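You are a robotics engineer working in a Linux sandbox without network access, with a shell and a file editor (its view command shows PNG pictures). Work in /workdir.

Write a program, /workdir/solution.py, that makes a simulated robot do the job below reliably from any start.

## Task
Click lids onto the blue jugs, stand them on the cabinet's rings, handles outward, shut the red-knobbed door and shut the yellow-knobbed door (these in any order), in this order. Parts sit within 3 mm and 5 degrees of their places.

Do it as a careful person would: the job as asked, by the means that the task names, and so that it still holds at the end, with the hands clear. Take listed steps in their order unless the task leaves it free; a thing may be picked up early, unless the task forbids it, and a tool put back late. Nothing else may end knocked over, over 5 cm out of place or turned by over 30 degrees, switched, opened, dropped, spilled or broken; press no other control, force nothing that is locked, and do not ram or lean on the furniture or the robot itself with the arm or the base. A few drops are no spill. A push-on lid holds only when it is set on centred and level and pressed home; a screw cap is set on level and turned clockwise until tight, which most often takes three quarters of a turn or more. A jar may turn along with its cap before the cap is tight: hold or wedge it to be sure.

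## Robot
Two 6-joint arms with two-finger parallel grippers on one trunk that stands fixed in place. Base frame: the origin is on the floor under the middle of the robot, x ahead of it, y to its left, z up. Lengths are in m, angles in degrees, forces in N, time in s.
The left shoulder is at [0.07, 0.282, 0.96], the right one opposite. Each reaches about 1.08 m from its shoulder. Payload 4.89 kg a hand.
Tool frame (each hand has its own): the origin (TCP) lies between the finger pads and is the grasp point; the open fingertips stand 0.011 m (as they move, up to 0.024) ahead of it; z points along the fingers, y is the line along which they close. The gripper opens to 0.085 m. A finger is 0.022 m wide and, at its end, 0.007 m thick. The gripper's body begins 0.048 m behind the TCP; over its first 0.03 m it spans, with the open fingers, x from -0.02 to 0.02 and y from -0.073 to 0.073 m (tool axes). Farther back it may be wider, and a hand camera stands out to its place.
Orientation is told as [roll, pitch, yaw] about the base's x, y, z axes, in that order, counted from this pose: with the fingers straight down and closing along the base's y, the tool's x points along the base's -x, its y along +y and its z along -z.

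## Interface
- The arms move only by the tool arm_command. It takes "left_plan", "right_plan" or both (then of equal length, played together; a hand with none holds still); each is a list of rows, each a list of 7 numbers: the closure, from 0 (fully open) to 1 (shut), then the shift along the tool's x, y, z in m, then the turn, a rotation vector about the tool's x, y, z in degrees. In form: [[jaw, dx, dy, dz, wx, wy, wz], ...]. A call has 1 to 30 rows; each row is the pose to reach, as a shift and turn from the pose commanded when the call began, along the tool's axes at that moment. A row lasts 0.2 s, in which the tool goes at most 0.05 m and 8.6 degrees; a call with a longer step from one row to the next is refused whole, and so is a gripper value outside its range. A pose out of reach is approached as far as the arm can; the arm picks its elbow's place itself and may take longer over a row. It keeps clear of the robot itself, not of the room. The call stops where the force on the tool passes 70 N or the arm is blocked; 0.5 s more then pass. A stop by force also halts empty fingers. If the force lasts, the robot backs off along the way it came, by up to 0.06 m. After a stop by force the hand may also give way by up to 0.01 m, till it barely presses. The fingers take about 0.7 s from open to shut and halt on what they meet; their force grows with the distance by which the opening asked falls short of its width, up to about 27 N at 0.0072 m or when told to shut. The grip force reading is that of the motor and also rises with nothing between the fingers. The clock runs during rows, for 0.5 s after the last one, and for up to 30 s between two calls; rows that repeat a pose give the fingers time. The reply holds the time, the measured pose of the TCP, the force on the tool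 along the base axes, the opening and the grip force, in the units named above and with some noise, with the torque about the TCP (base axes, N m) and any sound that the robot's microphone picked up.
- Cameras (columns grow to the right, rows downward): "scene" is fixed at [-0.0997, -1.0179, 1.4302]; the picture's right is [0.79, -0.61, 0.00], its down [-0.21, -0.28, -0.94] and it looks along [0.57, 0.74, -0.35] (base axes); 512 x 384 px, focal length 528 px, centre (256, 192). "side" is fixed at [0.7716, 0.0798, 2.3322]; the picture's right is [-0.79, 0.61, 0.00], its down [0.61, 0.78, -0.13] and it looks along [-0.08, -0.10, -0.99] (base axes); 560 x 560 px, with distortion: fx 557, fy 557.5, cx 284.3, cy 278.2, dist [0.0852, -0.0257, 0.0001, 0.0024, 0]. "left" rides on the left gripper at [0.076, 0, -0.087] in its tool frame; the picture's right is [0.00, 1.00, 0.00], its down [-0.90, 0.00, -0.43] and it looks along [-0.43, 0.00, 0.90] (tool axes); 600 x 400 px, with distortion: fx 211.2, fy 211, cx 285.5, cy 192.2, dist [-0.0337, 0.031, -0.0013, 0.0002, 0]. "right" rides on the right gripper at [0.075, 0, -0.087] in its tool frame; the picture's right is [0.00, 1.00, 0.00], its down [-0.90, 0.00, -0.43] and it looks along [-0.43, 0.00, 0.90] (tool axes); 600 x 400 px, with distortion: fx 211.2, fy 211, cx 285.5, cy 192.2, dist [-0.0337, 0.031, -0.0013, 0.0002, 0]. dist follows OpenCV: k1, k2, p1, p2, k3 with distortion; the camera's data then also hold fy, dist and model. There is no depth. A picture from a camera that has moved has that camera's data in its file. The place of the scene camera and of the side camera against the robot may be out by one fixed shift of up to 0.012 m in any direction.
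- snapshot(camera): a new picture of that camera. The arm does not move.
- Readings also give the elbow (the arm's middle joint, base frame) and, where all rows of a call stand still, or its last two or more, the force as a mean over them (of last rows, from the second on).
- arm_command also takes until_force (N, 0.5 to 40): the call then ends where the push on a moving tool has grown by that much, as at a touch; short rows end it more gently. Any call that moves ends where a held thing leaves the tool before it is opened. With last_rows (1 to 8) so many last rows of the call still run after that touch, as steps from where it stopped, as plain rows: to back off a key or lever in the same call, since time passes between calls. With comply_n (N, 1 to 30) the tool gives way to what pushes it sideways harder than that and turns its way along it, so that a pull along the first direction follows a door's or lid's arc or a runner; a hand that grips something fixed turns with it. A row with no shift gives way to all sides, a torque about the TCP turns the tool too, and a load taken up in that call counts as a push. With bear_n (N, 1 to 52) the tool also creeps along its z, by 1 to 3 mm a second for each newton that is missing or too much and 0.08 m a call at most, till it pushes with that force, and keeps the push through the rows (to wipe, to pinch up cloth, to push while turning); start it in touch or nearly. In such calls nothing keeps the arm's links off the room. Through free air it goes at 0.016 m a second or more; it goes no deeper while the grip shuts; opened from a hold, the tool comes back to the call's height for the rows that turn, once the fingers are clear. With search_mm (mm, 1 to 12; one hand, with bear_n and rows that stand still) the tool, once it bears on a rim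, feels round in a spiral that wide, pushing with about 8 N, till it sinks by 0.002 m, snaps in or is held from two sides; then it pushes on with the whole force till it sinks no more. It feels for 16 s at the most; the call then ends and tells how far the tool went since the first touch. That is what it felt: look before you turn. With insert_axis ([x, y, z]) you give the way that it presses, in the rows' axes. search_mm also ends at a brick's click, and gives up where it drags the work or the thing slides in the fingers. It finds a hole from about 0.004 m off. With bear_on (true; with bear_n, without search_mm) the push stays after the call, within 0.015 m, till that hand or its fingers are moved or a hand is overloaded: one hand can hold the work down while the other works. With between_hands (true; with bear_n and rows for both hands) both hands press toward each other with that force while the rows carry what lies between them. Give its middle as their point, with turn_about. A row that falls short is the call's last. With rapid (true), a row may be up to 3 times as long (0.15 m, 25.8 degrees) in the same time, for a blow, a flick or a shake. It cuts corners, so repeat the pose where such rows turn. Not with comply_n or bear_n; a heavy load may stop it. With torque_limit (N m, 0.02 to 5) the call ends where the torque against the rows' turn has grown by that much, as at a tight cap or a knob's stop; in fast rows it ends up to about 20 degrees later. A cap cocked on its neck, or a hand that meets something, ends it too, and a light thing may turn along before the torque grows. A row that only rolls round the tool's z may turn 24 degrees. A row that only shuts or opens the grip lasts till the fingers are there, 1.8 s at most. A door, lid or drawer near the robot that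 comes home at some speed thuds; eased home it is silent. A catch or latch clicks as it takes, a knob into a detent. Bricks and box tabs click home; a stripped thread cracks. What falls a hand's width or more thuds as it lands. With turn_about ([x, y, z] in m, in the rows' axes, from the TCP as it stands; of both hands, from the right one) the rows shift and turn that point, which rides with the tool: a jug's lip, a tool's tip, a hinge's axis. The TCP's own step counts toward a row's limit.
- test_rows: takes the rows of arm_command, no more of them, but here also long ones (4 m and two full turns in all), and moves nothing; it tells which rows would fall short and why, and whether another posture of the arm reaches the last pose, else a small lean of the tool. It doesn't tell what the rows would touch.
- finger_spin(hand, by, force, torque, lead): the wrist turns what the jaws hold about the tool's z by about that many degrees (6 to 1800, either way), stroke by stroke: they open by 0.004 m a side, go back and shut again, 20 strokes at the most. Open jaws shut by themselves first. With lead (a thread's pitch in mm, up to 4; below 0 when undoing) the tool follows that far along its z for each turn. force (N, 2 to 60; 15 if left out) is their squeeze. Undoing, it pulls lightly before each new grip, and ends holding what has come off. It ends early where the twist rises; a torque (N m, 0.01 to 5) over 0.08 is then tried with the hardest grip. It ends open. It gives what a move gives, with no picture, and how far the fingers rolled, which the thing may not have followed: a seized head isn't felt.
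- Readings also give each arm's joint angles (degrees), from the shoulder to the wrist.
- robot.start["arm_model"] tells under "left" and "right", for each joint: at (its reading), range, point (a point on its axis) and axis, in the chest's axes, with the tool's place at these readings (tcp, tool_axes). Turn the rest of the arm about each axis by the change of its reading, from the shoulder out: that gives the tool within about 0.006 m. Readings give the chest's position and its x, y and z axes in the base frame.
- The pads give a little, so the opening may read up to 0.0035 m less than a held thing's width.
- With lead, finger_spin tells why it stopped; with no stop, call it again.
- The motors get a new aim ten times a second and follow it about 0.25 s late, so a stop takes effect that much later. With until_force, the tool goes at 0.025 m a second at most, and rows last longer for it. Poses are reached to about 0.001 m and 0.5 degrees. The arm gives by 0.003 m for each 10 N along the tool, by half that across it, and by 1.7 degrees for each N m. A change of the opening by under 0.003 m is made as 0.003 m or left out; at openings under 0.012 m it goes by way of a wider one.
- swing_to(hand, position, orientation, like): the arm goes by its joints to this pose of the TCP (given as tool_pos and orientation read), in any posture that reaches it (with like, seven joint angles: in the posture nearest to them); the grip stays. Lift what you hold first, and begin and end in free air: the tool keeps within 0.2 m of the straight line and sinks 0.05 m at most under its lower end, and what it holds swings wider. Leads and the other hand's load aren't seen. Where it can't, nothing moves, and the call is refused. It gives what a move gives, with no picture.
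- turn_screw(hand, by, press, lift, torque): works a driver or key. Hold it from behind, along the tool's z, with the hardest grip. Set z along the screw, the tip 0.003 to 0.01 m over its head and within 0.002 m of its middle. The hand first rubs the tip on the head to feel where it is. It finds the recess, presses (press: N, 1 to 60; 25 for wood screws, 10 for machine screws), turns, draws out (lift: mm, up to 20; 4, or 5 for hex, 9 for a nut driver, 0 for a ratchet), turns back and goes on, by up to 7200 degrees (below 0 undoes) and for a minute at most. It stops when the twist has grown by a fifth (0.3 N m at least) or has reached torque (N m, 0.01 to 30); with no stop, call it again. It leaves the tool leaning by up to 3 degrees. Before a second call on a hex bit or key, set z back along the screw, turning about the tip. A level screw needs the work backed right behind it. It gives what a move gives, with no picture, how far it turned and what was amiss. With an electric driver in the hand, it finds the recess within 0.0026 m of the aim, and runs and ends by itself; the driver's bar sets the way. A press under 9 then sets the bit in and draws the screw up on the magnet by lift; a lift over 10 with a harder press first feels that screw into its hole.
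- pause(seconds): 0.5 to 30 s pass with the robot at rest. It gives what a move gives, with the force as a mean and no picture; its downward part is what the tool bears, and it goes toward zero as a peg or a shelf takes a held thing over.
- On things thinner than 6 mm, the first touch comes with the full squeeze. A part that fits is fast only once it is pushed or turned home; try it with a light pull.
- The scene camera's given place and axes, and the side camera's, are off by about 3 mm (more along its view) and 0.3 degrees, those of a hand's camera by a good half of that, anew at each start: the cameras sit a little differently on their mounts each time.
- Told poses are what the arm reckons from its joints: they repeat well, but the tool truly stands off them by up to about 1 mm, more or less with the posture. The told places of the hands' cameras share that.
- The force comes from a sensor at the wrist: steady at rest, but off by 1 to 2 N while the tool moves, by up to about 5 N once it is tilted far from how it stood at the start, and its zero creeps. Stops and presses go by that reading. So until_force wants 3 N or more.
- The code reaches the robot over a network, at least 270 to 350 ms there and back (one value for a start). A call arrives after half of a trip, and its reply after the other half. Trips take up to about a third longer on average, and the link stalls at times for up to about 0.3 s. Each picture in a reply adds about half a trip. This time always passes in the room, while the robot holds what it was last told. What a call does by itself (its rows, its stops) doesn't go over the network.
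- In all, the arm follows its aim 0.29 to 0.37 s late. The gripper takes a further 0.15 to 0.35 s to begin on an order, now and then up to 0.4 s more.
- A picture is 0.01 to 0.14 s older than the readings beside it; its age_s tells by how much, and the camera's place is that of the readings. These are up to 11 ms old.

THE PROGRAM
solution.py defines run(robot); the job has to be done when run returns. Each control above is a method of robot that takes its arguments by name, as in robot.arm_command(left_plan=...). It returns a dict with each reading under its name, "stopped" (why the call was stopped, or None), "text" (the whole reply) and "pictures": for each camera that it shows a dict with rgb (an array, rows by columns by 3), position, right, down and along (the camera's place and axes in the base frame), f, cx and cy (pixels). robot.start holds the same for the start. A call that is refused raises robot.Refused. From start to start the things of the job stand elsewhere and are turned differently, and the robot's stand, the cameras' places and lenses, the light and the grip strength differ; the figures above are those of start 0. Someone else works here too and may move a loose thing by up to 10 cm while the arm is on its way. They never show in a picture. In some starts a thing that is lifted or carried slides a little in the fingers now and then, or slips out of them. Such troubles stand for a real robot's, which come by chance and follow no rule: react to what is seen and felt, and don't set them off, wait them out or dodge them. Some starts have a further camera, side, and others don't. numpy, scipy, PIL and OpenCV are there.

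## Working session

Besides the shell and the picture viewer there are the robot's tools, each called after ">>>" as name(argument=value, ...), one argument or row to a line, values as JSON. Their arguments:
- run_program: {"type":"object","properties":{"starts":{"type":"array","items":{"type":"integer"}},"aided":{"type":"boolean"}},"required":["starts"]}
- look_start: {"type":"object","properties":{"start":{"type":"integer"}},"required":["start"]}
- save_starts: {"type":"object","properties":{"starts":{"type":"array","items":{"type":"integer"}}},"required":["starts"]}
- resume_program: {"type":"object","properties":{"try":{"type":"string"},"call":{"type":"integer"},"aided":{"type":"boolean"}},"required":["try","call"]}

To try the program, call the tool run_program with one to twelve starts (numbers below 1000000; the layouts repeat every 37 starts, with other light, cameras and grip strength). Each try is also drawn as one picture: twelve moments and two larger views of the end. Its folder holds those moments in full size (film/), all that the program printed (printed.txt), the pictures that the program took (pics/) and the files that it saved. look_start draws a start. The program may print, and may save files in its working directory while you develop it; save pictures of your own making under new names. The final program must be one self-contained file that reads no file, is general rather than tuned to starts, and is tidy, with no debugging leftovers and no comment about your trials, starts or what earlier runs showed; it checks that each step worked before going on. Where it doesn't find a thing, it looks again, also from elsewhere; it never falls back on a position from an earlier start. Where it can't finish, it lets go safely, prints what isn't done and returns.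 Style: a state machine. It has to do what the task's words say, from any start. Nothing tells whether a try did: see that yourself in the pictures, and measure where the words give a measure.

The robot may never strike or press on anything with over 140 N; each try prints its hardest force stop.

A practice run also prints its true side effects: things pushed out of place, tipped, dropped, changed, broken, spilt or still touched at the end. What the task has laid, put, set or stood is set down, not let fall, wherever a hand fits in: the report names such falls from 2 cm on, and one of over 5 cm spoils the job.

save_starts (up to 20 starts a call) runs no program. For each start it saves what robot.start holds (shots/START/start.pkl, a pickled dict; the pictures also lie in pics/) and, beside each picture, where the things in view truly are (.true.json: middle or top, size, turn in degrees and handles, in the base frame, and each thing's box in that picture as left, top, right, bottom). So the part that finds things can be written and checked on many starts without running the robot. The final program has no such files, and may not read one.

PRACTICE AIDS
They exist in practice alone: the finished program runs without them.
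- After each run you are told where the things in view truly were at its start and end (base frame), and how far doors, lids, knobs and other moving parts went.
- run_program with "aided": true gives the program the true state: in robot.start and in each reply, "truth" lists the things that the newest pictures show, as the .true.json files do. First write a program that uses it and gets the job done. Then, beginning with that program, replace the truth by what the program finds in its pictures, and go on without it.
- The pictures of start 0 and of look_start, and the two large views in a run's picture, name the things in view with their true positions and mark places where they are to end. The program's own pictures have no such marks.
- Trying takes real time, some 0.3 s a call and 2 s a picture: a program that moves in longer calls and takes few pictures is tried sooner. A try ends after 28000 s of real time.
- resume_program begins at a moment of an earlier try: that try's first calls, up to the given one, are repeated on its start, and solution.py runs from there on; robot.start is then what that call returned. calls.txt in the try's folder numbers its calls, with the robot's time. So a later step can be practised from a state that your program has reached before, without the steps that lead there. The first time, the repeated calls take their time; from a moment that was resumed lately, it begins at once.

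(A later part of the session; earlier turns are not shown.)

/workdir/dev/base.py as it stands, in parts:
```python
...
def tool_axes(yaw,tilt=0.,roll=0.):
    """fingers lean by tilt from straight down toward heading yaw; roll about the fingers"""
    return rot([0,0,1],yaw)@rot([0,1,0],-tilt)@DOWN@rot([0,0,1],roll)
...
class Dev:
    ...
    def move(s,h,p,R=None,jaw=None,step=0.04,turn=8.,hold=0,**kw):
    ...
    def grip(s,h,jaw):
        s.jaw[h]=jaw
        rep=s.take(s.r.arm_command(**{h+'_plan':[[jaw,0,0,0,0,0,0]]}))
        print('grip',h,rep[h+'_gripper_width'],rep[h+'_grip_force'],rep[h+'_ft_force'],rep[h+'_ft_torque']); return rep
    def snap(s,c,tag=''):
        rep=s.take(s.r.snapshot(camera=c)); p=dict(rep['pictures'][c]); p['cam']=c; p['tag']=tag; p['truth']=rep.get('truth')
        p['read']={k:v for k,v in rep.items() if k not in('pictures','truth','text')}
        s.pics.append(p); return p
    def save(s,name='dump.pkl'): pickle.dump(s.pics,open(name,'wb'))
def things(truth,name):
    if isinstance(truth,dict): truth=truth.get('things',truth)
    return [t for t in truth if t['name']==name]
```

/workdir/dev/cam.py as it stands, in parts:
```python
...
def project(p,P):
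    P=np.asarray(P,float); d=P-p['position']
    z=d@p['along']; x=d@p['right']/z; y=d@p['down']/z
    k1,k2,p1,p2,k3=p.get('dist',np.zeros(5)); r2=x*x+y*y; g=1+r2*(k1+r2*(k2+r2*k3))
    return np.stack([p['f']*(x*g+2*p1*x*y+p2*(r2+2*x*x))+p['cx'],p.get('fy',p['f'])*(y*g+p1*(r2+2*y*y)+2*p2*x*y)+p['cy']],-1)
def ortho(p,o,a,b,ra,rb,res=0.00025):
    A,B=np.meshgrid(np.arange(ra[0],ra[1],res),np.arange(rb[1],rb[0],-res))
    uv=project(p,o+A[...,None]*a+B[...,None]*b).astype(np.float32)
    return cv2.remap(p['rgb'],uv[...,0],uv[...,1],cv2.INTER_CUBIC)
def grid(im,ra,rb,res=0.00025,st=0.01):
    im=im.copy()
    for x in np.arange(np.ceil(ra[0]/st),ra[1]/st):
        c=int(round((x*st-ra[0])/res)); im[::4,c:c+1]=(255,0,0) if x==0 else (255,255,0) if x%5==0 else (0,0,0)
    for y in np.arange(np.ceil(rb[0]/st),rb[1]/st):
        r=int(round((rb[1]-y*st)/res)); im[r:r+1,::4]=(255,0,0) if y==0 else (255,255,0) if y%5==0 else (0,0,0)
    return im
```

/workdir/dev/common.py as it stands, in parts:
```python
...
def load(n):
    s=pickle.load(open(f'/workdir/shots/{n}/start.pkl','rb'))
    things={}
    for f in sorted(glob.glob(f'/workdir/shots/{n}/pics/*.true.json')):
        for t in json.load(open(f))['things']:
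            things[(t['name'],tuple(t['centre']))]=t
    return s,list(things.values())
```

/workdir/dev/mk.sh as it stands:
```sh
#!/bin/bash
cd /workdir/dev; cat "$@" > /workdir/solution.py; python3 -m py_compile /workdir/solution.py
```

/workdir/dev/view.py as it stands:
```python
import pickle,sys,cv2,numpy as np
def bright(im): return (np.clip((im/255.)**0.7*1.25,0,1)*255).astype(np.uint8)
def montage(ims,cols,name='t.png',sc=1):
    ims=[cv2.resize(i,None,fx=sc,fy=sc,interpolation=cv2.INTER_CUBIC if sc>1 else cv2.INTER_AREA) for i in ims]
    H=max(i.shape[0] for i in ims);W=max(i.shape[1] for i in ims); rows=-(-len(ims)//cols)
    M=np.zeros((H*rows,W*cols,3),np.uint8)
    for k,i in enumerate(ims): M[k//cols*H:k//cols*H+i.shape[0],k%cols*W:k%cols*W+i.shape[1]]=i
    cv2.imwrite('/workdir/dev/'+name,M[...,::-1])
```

View /workdir/dev/t.png

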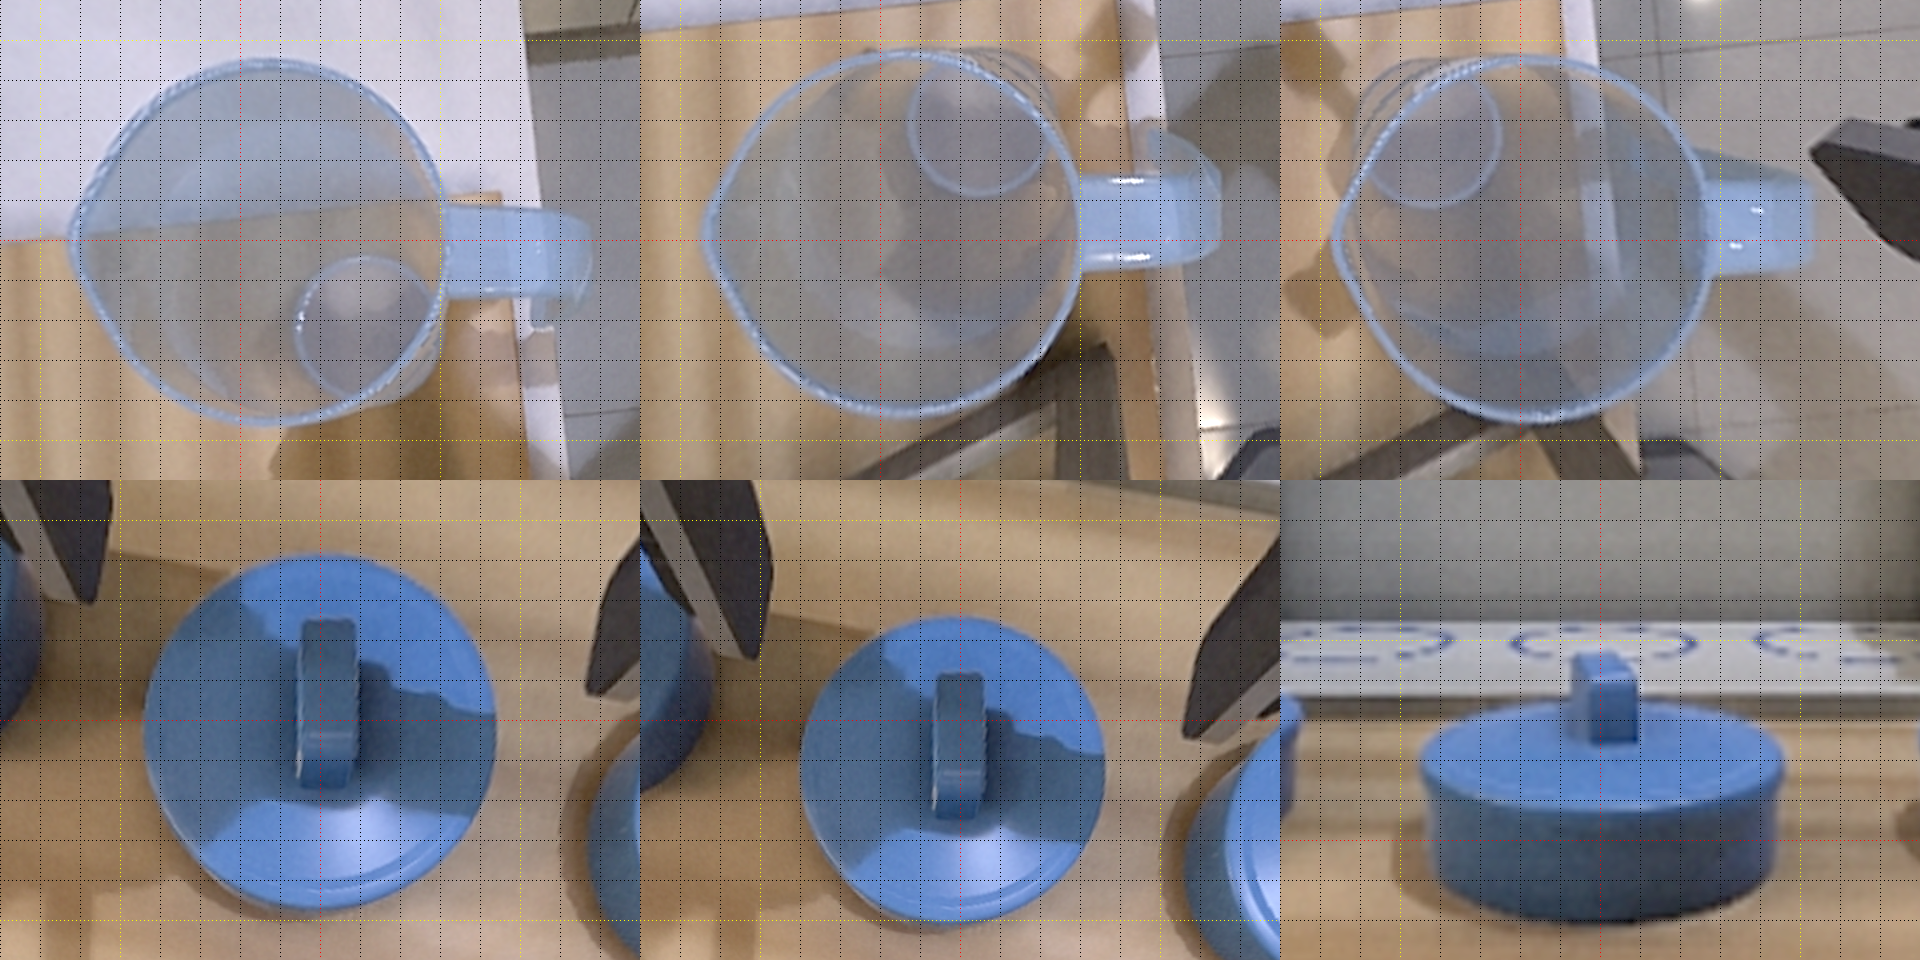

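```bash
cd /workdir/dev
cat > exp2.py <<'E'
Z=np.array([0,0,1.])
def hd(a): return np.array([np.cos(np.radians(a)),np.sin(np.radians(a)),0])
def show(D):
    rep=D.snap('scene')
    print('  truth',[(t['name'][:5],t['centre'],t['yaw'],t['tilt']) for t in rep['truth'] if t['name'] in('small blue jug','blue lid') and t['centre'][1]<-0.15])
def run(robot):
    D=Dev(robot); T=robot.start['truth']
    jug=sorted(things(T,'small blue jug'),key=lambda t:t['centre'][1])[0]
    lid=sorted(things(T,'blue lid'),key=lambda t:t['centre'][1])[0]
    r=np.array(things(T,'red-knobbed door')[0]['pivot']); y=np.array(things(T,'yellow-knobbed door')[0]['pivot'])
    o=(r+y)/2; u=(y-r)/np.linalg.norm(y-r); v=np.array([-u[1],u[0],0]); ang=np.degrees(np.arctan2(v[1],v[0]))
    D.move('left',[0.45,0.55,1.2])
    h=hd(jug['yaw']-90); a=np.array(jug['centre'])-0.0185*h; a[2]=0.722
    l=np.array(lid['centre']); l[2]=0.722; R=tool_axes(lid['yaw']+90)
    D.move('right',l+0.35*Z,R,jaw=0.55)
    D.move('right',l+0.08*Z,R)
    D.move('right',l+0.052*Z,R,hold=2)
    D.grip('right',1); D.snap('right','held')
    D.move('right',l+0.36*Z,R,hold=2); print(D.last['right_ft_force'])
    D.move('right',a+0.36*Z,R)
    D.move('right',a+0.21*Z,R,hold=3); D.snap('right','above'); show(D)
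    for k in range(18):
        rep=D.move('right',a+(0.204-0.002*k)*Z,R,hold=3)
        print('   ',rep['right_ft_torque'],[l for l in rep['text'].split('\n') if 'sound' in l or 'click' in l or 'heard' in l])
        if rep['right_ft_force'][2]>45 or rep['stopped']: break
    print(rep['text'][:200]); show(D); D.snap('right','pressed')
    D.move('right',a+0.2*Z,R,hold=3,step=0.01); show(D)
    D.move('right',a+0.2*Z,tool_axes(lid['yaw']+150),hold=3); show(D)
    D.move('right',a+0.2*Z,tool_axes(lid['yaw']+110),hold=3); show(D)
    rep=D.move('right',a+0.16*Z,until_force=5); print(rep['text'][:200])
    D.grip('right',0); D.move('right',a+0.3*Z); show(D)
    f=hd(jug['yaw']+20)
    D.move('right',a+0.36*Z-0.15*f,tool_axes(jug['yaw']+20,0))
    D.move('right',a+0.36*Z-0.15*f,tool_axes(jug['yaw']+20,50))
    D.move('right',a+0.2*Z-0.09*f+0.03*h,tool_axes(jug['yaw']+20,50)); D.snap('right','jugside')
    D.save()
E
./mk.sh base.py exp2.py
```

```text
(no output)
```

>>> run_program(
  starts=[12],
  aided=true,
)

```text
start 12: the program ran to its end; ended at 80 s after 44 calls; force stops 1, the hardest at 76 N; side effects: cabinet right is still touched; picture: runs/004_start12/film.png
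truly, at the start (base frame, m): small blue jug middle [0.475, 0.304, 0.796], turned -150.0 degrees; small blue jug middle [0.396, 0.147, 0.796], turned 72.0 degrees; small blue jug middle [0.874, -0.375, 0.796], turned -51.0 degrees; blue lid middle [0.552, 0.004, 0.745], turned 13.0 degrees; blue lid middle [0.627, -0.101, 0.745], turned -35.0 degrees; blue lid middle [0.716, -0.19, 0.745], turned 5.0 degrees; red-knobbed door middle [0.491, 0.079, 0.851], turned to 112.0 degrees (shut 0.0, open 120.0); yellow-knobbed door middle [0.808, -0.237, 0.851], turned to 112.0 degrees (shut 0.0, open 120.0); jug cabinet middle [0.765, 0.036, 0.849], turned -45.0 degrees
truly, at the end (base frame, m): small blue jug middle [0.475, 0.304, 0.796], turned -150.0 degrees; small blue jug middle [0.396, 0.147, 0.796], turned 72.0 degrees; small blue jug middle [0.879, -0.378, 0.796], turned -29.0 degrees; blue lid middle [0.552, 0.004, 0.745], turned 13.0 degrees; blue lid middle [0.627, -0.101, 0.745], turned -35.0 degrees; blue lid middle [0.888, -0.362, 0.873], turned 25.0 degrees; red-knobbed door middle [0.491, 0.081, 0.851], turned to 112.2 degrees (shut 0.0, open 120.0); yellow-knobbed door middle [0.8, -0.235, 0.851], turned to 107.5 degrees (shut 0.0, open 120.0); jug cabinet middle [0.765, 0.036, 0.849], turned -45.0 degrees; pine board middle [0.704, -0.025, 0.722], turned -45.0 degrees
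truly, parts that move: red-knobbed door turns from 0 (shut) to 120 (open) degrees: 112 at the start, 112 to 112.2 on the way, 112.2 at the end; yellow-knobbed door turns from 0 (shut) to 120 (open) degrees: 112 at the start, 107.5 to 112 on the way, 107.5 at the end; teal gift box right outer wall turns from 90 (shut) to 0 (open) degrees: 0 at the start, 0 to 0 on the way, 0 at the end; teal gift box right wall top turns from 90 (shut) to 0 (open) degrees: 0 at the start, 0 to 0 on the way, 0 at the end; teal gift box right inner wall turns from 90 (shut) to 0 (open) degrees: 0 at the start, 0 to 0 on the way, 0 at the end; teal gift box front wall turns from 90 (shut) to 0 (open) degrees: 0 at the start, 0 to 0 on the way, 0 at the end; teal gift box right back ear turns from 90 (shut) to 0 (open) degrees: 0 at the start, 0 to 0 on the way, 0 at the end
e right t=49.4 at [ 0.8889 -0.3632  0.9031] err [0.5 0.2 5.1] 0.14 F [-0.6, -1.5, 19.6] w 0.0121  
    [-0.04, 0.09, 0.0] ['heard: snap']
move right t=51.1 at [ 0.889  -0.3634  0.903 ] err [ 0.6 -0.   7. ] 0.20 F [-1.4, -0.3, 32.8] w 0.0121  
    [0.0, 0.27, -0.01] []
move right t=52.9 at [ 0.8891 -0.3631  0.9028] err [0.7 0.3 8.8] 0.54 F [-1.5, -0.9, 47.5] w 0.0121  
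    [-0.07, 0.32, 0.0] []
time: 52.9
left_tool_pos: [0.4483, 0.5503, 1.2002]
left_orientation: [0.0, 0.0, 0.1]
left_ft_force: [-0.1, -0.2, -0.2]
left_mean force: [-0.05, -0.11, -0.1]
left_ft_torque: [0.03, -0.03, -0.02]
left_g
  truth [('small', [0.875, -0.374, 0.795], -49.0, 0), ('blue ', [0.889, -0.363, 0.872], 5.0, 0)]
move right t=56.0 at [ 0.8884 -0.3637  0.9032] err [  0.   -0.3 -18.8] 0.14 F [3.0, -0.5, 14.8] w 0.0121  
  truth [('small', [0.875, -0.374, 0.795], -49.0, 0), ('blue ', [0.888, -0.363, 0.873], 5.0, 0)]
move right t=59.6 at [ 0.8871 -0.3629  0.912 ] err [ -1.3   0.5 -10. ] 0.92 F [0.7, 0.0, -1.4] w 0.0121  
  truth [('small', [0.888, -0.38, 0.804], 11.0, 1), ('blue ', [0.886, -0.363, 0.882], 65.0, 1)]
move right t=62.8 at [ 0.8882 -0.364   0.9222] err [-0.2 -0.6  0.2] 0.33 F [-0.2, -0.4, -1.2] w 0.0121  
  truth [('small', [0.879, -0.378, 0.815], -29.0, 0), ('blue ', [0.888, -0.363, 0.892], 25.0, 0)]
move right t=65.5 at [ 0.8882 -0.3637  0.9033] err [-0.2 -0.3 21.3] 0.00 F [-0.1, -0.1, 0.5] w 0.0121 stopped in row 2 (right hand): the force on the tool changed by as much as was asked; the commanded pose now lies on the row's line, as far along as the tool got 
time: 65.5
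left_tool_pos: [0.4499, 0.5499, 1.2001]
left_orientation: [0.1, 0.1, 0.1]
left_ft_force: [-0.2, -0.1, -0.1]
left_ft_torque: [0.02, -0.04, -0.01]
left_gripper_width: 0.0851
left_grip_force: 
grip right 0.0848 0.1 [0.2, -0.2, 0.0] [0.02, 0.04, -0.01]
move right t=69.1 at [ 0.8879 -0.3631  1.0216] err [-0.5  0.3 -0.4] 0.00 F [0.4, -0.1, -1.1] w 0.0848  
  truth [('small', [0.879, -0.378, 0.796], -29.0, 0), ('blue ', [0.888, -0.362, 0.873], 25.0, 0)]
move right t=74.5 at [ 0.7601 -0.285   1.0822] err [0.3 1.1 0.2] 0.40 F [-0.3, -0.5, -0.5] w 0.0848  
move right t=76.8 at [ 0.7595 -0.2865  1.082 ] err [-0.3 -0.4  0. ] 0.57 F [1.4, -2.0, -0.6] w 0.0848  
move right t=78.9 at [ 0.7899 -0.3312  0.9612] err [ 2.   4.7 39.2] 6.13 F [0.1, -4.1, 5.2] w 0.0851 stopped in row 5 (right hand): the force on the tool passed its limit at 76 N (the readings are from after the stop); the commanded pose is now the measured one
```

```bash
cd /workdir; sed -n 5,40p runs/004_start12/printed.txt | cut -c1-150 | sed 's/move right//'; cd dev; python3 -c "
from view import *
P=pickle.load(open('../runs/004_start12/dump.pkl','rb'))
print([p['tag'] for p in P]); print(P[0]['read'].keys())
montage([bright(p['rgb']) for p in P if p['tag'] in('held','above','pressed','jugside')],2)
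"
```

```text
grip right 0.0121 35.2 [-1.2, 0.1, 3.7] [-0.05, 0.01, -0.02]
 t=15.6 at [ 0.7145 -0.1901  1.0799] err [-1.5 -0.1 -2.1] 0.10 F [-0.3, 0.3, -0.7] w 0.0121  
[-0.3, 0.3, -0.7]
 t=18.7 at [ 0.8883 -0.3619  1.0837] err [-0.1  1.5  1.7] 0.14 F [-0.1, 0.0, -0.7] w 0.0121  
 t=21.9 at [ 0.889  -0.3648  0.9309] err [ 0.6 -1.4 -1.1] 0.36 F [0.3, -0.5, -0.2] w 0.0121  
  truth [('small', [0.874, -0.375, 0.796], -51.0, 0), ('blue ', [0.889, -0.364, 0.9], 5.0, 1)]
 t=24.8 at [ 0.889  -0.3633  0.9267] err [0.6 0.1 0.7] 0.20 F [-0.3, -0.3, 0.2] w 0.0121  
    [0.02, -0.04, 0.0] []
 t=26.6 at [ 0.8879 -0.3635  0.9237] err [-0.5 -0.1 -0.3] 0.45 F [0.0, 0.0, -0.3] w 0.0121  
    [0.0, 0.0, 0.0] []
 t=28.4 at [ 0.8886 -0.3633  0.9216] err [ 0.2  0.1 -0.4] 0.10 F [-0.2, -0.3, -0.6] w 0.0121  
    [0.02, -0.02, 0.0] []
 t=30.1 at [ 0.8888 -0.3633  0.9206] err [0.4 0.1 0.6] 0.36 F [-0.2, -0.3, 0.0] w 0.0121  
    [0.02, -0.02, -0.01] []
 t=31.9 at [ 0.8875 -0.3638  0.9174] err [-0.9 -0.4 -0.6] 0.20 F [-0.1, -0.1, -0.6] w 0.0121  
    [0.0, -0.02, -0.01] []
 t=33.7 at [ 0.8884 -0.3631  0.9166] err [0.  0.3 0.6] 0.20 F [0.2, -0.1, -0.6] w 0.0121  
    [0.0, 0.04, -0.01] []
 t=35.4 at [ 0.8882 -0.363   0.914 ] err [-0.2  0.4  0. ] 0.41 F [0.6, 0.1, -0.7] w 0.0121  
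    [-0.03, 0.08, -0.03] []
 t=37.1 at [ 0.889  -0.3638  0.9119] err [ 0.6 -0.4 -0.1] 0.30 F [0.4, 0.1, -0.8] w 0.0121  
    [-0.04, 0.08, 0.01] []
 t=38.9 at [ 0.8882 -0.363   0.9097] err [-0.2  0.4 -0.3] 0.41 F [-0.2, 0.1, -0.7] w 0.0121  
    [-0.02, -0.02, 0.01] []
 t=40.6 at [ 0.8885 -0.3629  0.9079] err [ 0.1  0.5 -0.1] 0.30 F [0.4, -0.2, -0.2] w 0.0121  
    [0.05, 0.06, 0.0] []
 t=42.4 at [ 0.8877 -0.3637  0.9057] err [-0.7 -0.3 -0.3] 0.32 F [0.7, -0.2, 0.1] w 0.0121  
    [0.0, 0.11, -0.01] []
 t=44.1 at [ 0.8891 -0.3639  0.9045] err [ 0.7 -0.5  0.5] 0.40 F [-0.5, -0.5, -0.2] w 0.0121  
    [0.07, -0.01, -0.01] []
 t=45.9 at [ 0.8882 -0.3633  0.9048] err [-0.2  0.1  2.8] 0.22 F [-0.3, -0.5, 4.9] w 0.0121  
    [-0.02, 0.12, 0.01] []
 t=47.6 at [ 0.8886 -0.3634  0.9045] err [ 0.2 -0.   4.5] 0.30 F [-0.8, -0.3, 11.5] w 0.0121  
    [0.0, 0.17, 0.0] []
 t=49.4 at [ 0.8889 -0.3632  0.9031] err [0.5 0.2 5.1] 0.14 F [-0.6, -1.5, 19.6] w 0.0121  
    [-0.04, 0.09, 0.0] ['heard: snap']
['held', 'above', '', '', 'pressed', '', '', '', '', 'jugside']
dict_keys(['stopped', 'taken'])
```

View /workdir/dev/t.png

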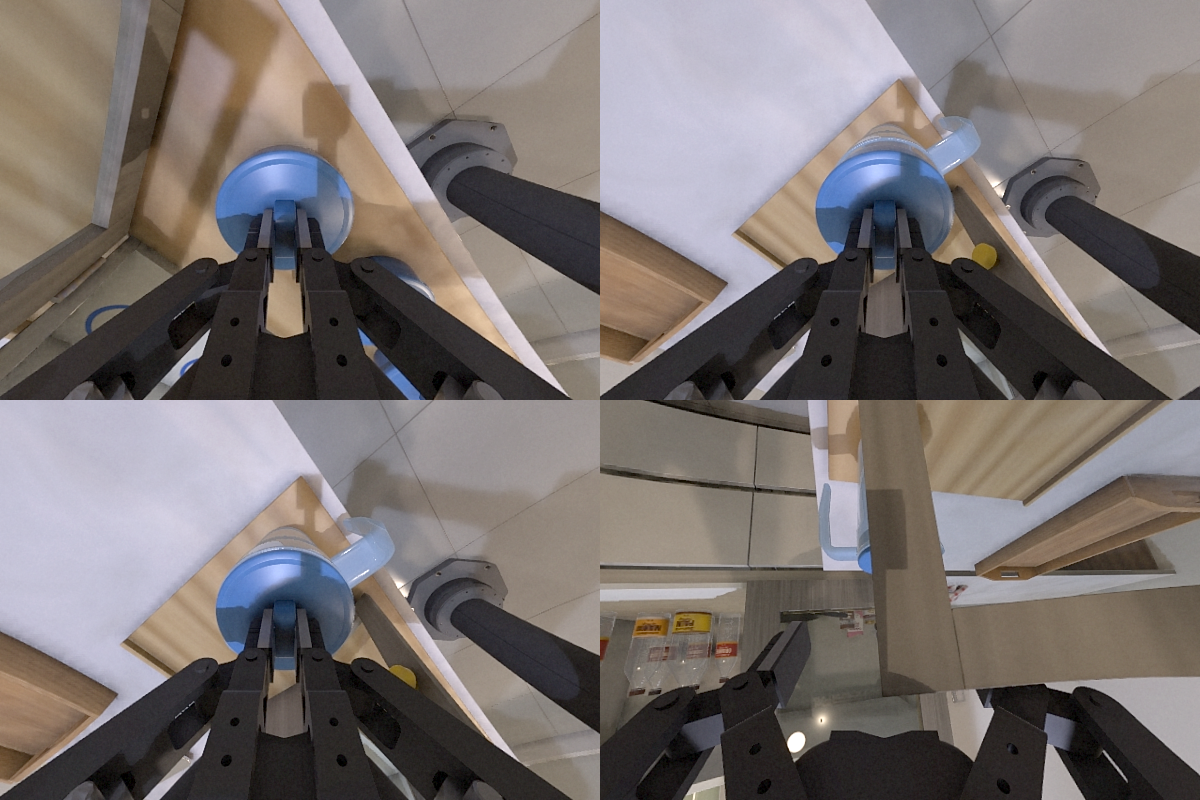

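```bash
cd /workdir/dev
python3 -c "
from view import *; from cam import *; from common import *
P=pickle.load(open('../runs/003_start12/dump.pkl','rb'))
o=np.array([0.7085,-0.020,0.722]);u=np.array([1,-1,0])/2**.5;v=np.array([1,1,0])/2**.5;Z=np.array([0,0,1.])
G=lambda p,o,a,b,ra,rb,res: grid(bright(ortho(p,o,a,b,ra,rb,res)),ra,rb,res)
ims=[G(P[k],o+0.010*Z,u,v,(-.2,.2),(-.03,.17),0.0005) for k in (1,4)]
ims+=[G(P[6],o,u,Z,(-.2,.2),(-.02,.27),0.0007),G(P[0],o+.255*Z,u,v,(-.28,.28),(-.2,.18),0.0008)]
montage(ims,2)
"
```

```text
(no output)
```

View /workdir/dev/t.png

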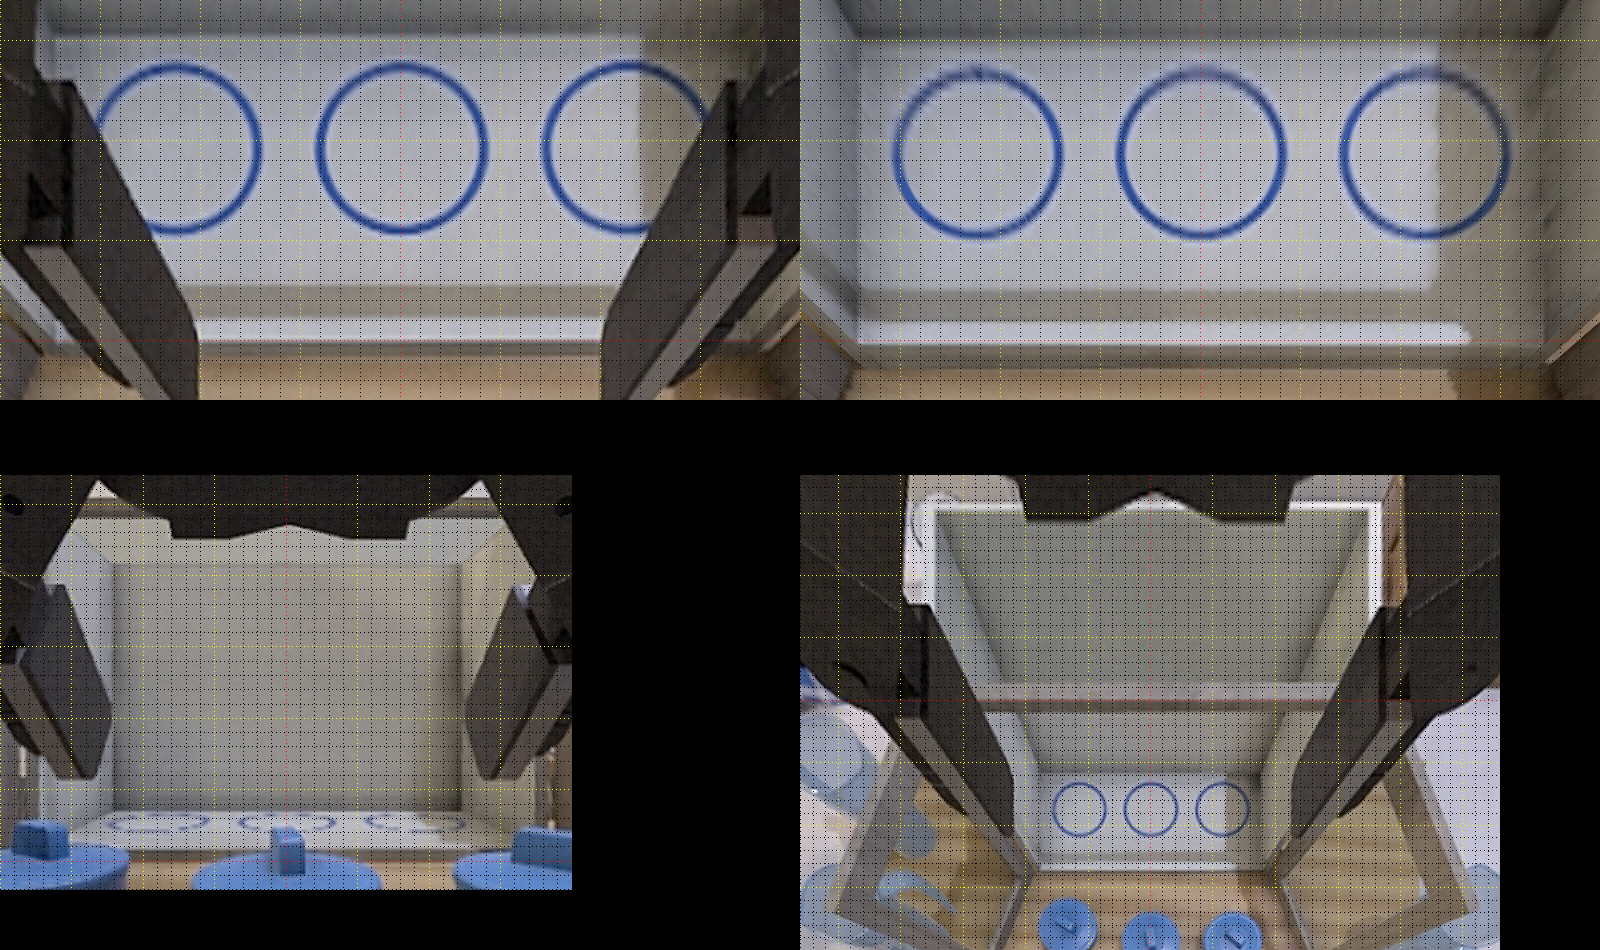

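```bash
cd /workdir/dev
python3 -c "
from view import *; from cam import *; from common import *; from base import *
Z=np.array([0,0,1.])
G=lambda p,o,a,b,ra,rb,res,g=1: grid(bright(np.clip(ortho(p,o,a,b,ra,rb,res)*float(g),0,255)),ra,rb,res)
best=[]
for n in range(40):
    s,T=load(n); p=s['pictures']['scene']
    for h in('left','right'):
        t=np.array(s[h+'_tool_pos']); d=t-p['position']; uv=project(p,t+0.2*Z); 
        if uv[1]>0 and 40<uv[0]<470: best.append((abs(d[0])/np.linalg.norm(d),p['f']/np.linalg.norm(d),n,h))
best.sort(); print(best[:4],best[-3:])
ims=[]
for _,_,n,h in best[:2]:
    s,T=load(n); ims.append(G(s['pictures']['scene'],np.array(s[h+'_tool_pos']),np.array([1.,0,0]),Z,(-.13,.13),(-.03,.25),0.0006,2))
s,T=load(1); ims.append(G(s['pictures']['scene'],np.array(s['right_tool_pos']),np.array([0,-1.,0]),Z,(-.13,.13),(-.03,.25),0.0006,2))
for n in (7,4,23):
    s,T=load(n); p=s['pictures']['scene']
    j=sorted([t for t in T if t['name']=='small blue jug'],key=lambda t:t['centre'][1])[0]; a=np.radians(j['yaw']-90); h=np.array([np.cos(a),np.sin(a),0]); c=np.array(j['centre'])-0.0185*h; c[2]=0.722
    if n==23: ims.append(G(P[3],np.array([0.396,0.147,.722])-0.0185*np.array([np.cos(-.314),np.sin(-.314),0]),np.array([np.cos(-.314),np.sin(-.314),0]),Z,(-.06,.1),(-.01,.16),0.00037)) if 0 else None
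    else: ims.append(G(p,c,h,Z,(-.06,.1),(-.01,.16),0.00037))
s,T=load(0); ims.append(grid(bright(ortho(s['pictures']['side'],np.array([0.744,0.086,0.71]),np.array([1,-1,0])/2**.5,np.array([1,1,0])/2**.5,(-.8,.8),(-.6,.7),0.0033)),(-.8,.8),(-.6,.7),0.0033,0.1))
montage(ims,3)
"
```

```text
[(np.float64(0.015711945669031675), np.float64(364.51713952153335), 8, 'left'), (np.float64(0.04226542705275731), np.float64(376.0984005558533), 5, 'left'), (np.float64(0.05611897834553669), np.float64(360.0040409729967), 13, 'left'), (np.float64(0.06326336936301107), np.float64(597.3239060786635), 8, 'right')] [(np.float64(0.707764246034431), np.float64(540.688833864102), 21, 'right'), (np.float64(0.8019131436041264), np.float64(556.4325998319172), 17, 'right'), (np.float64(0.8229433288286663), np.float64(582.6599886529771), 15, 'right')]
```

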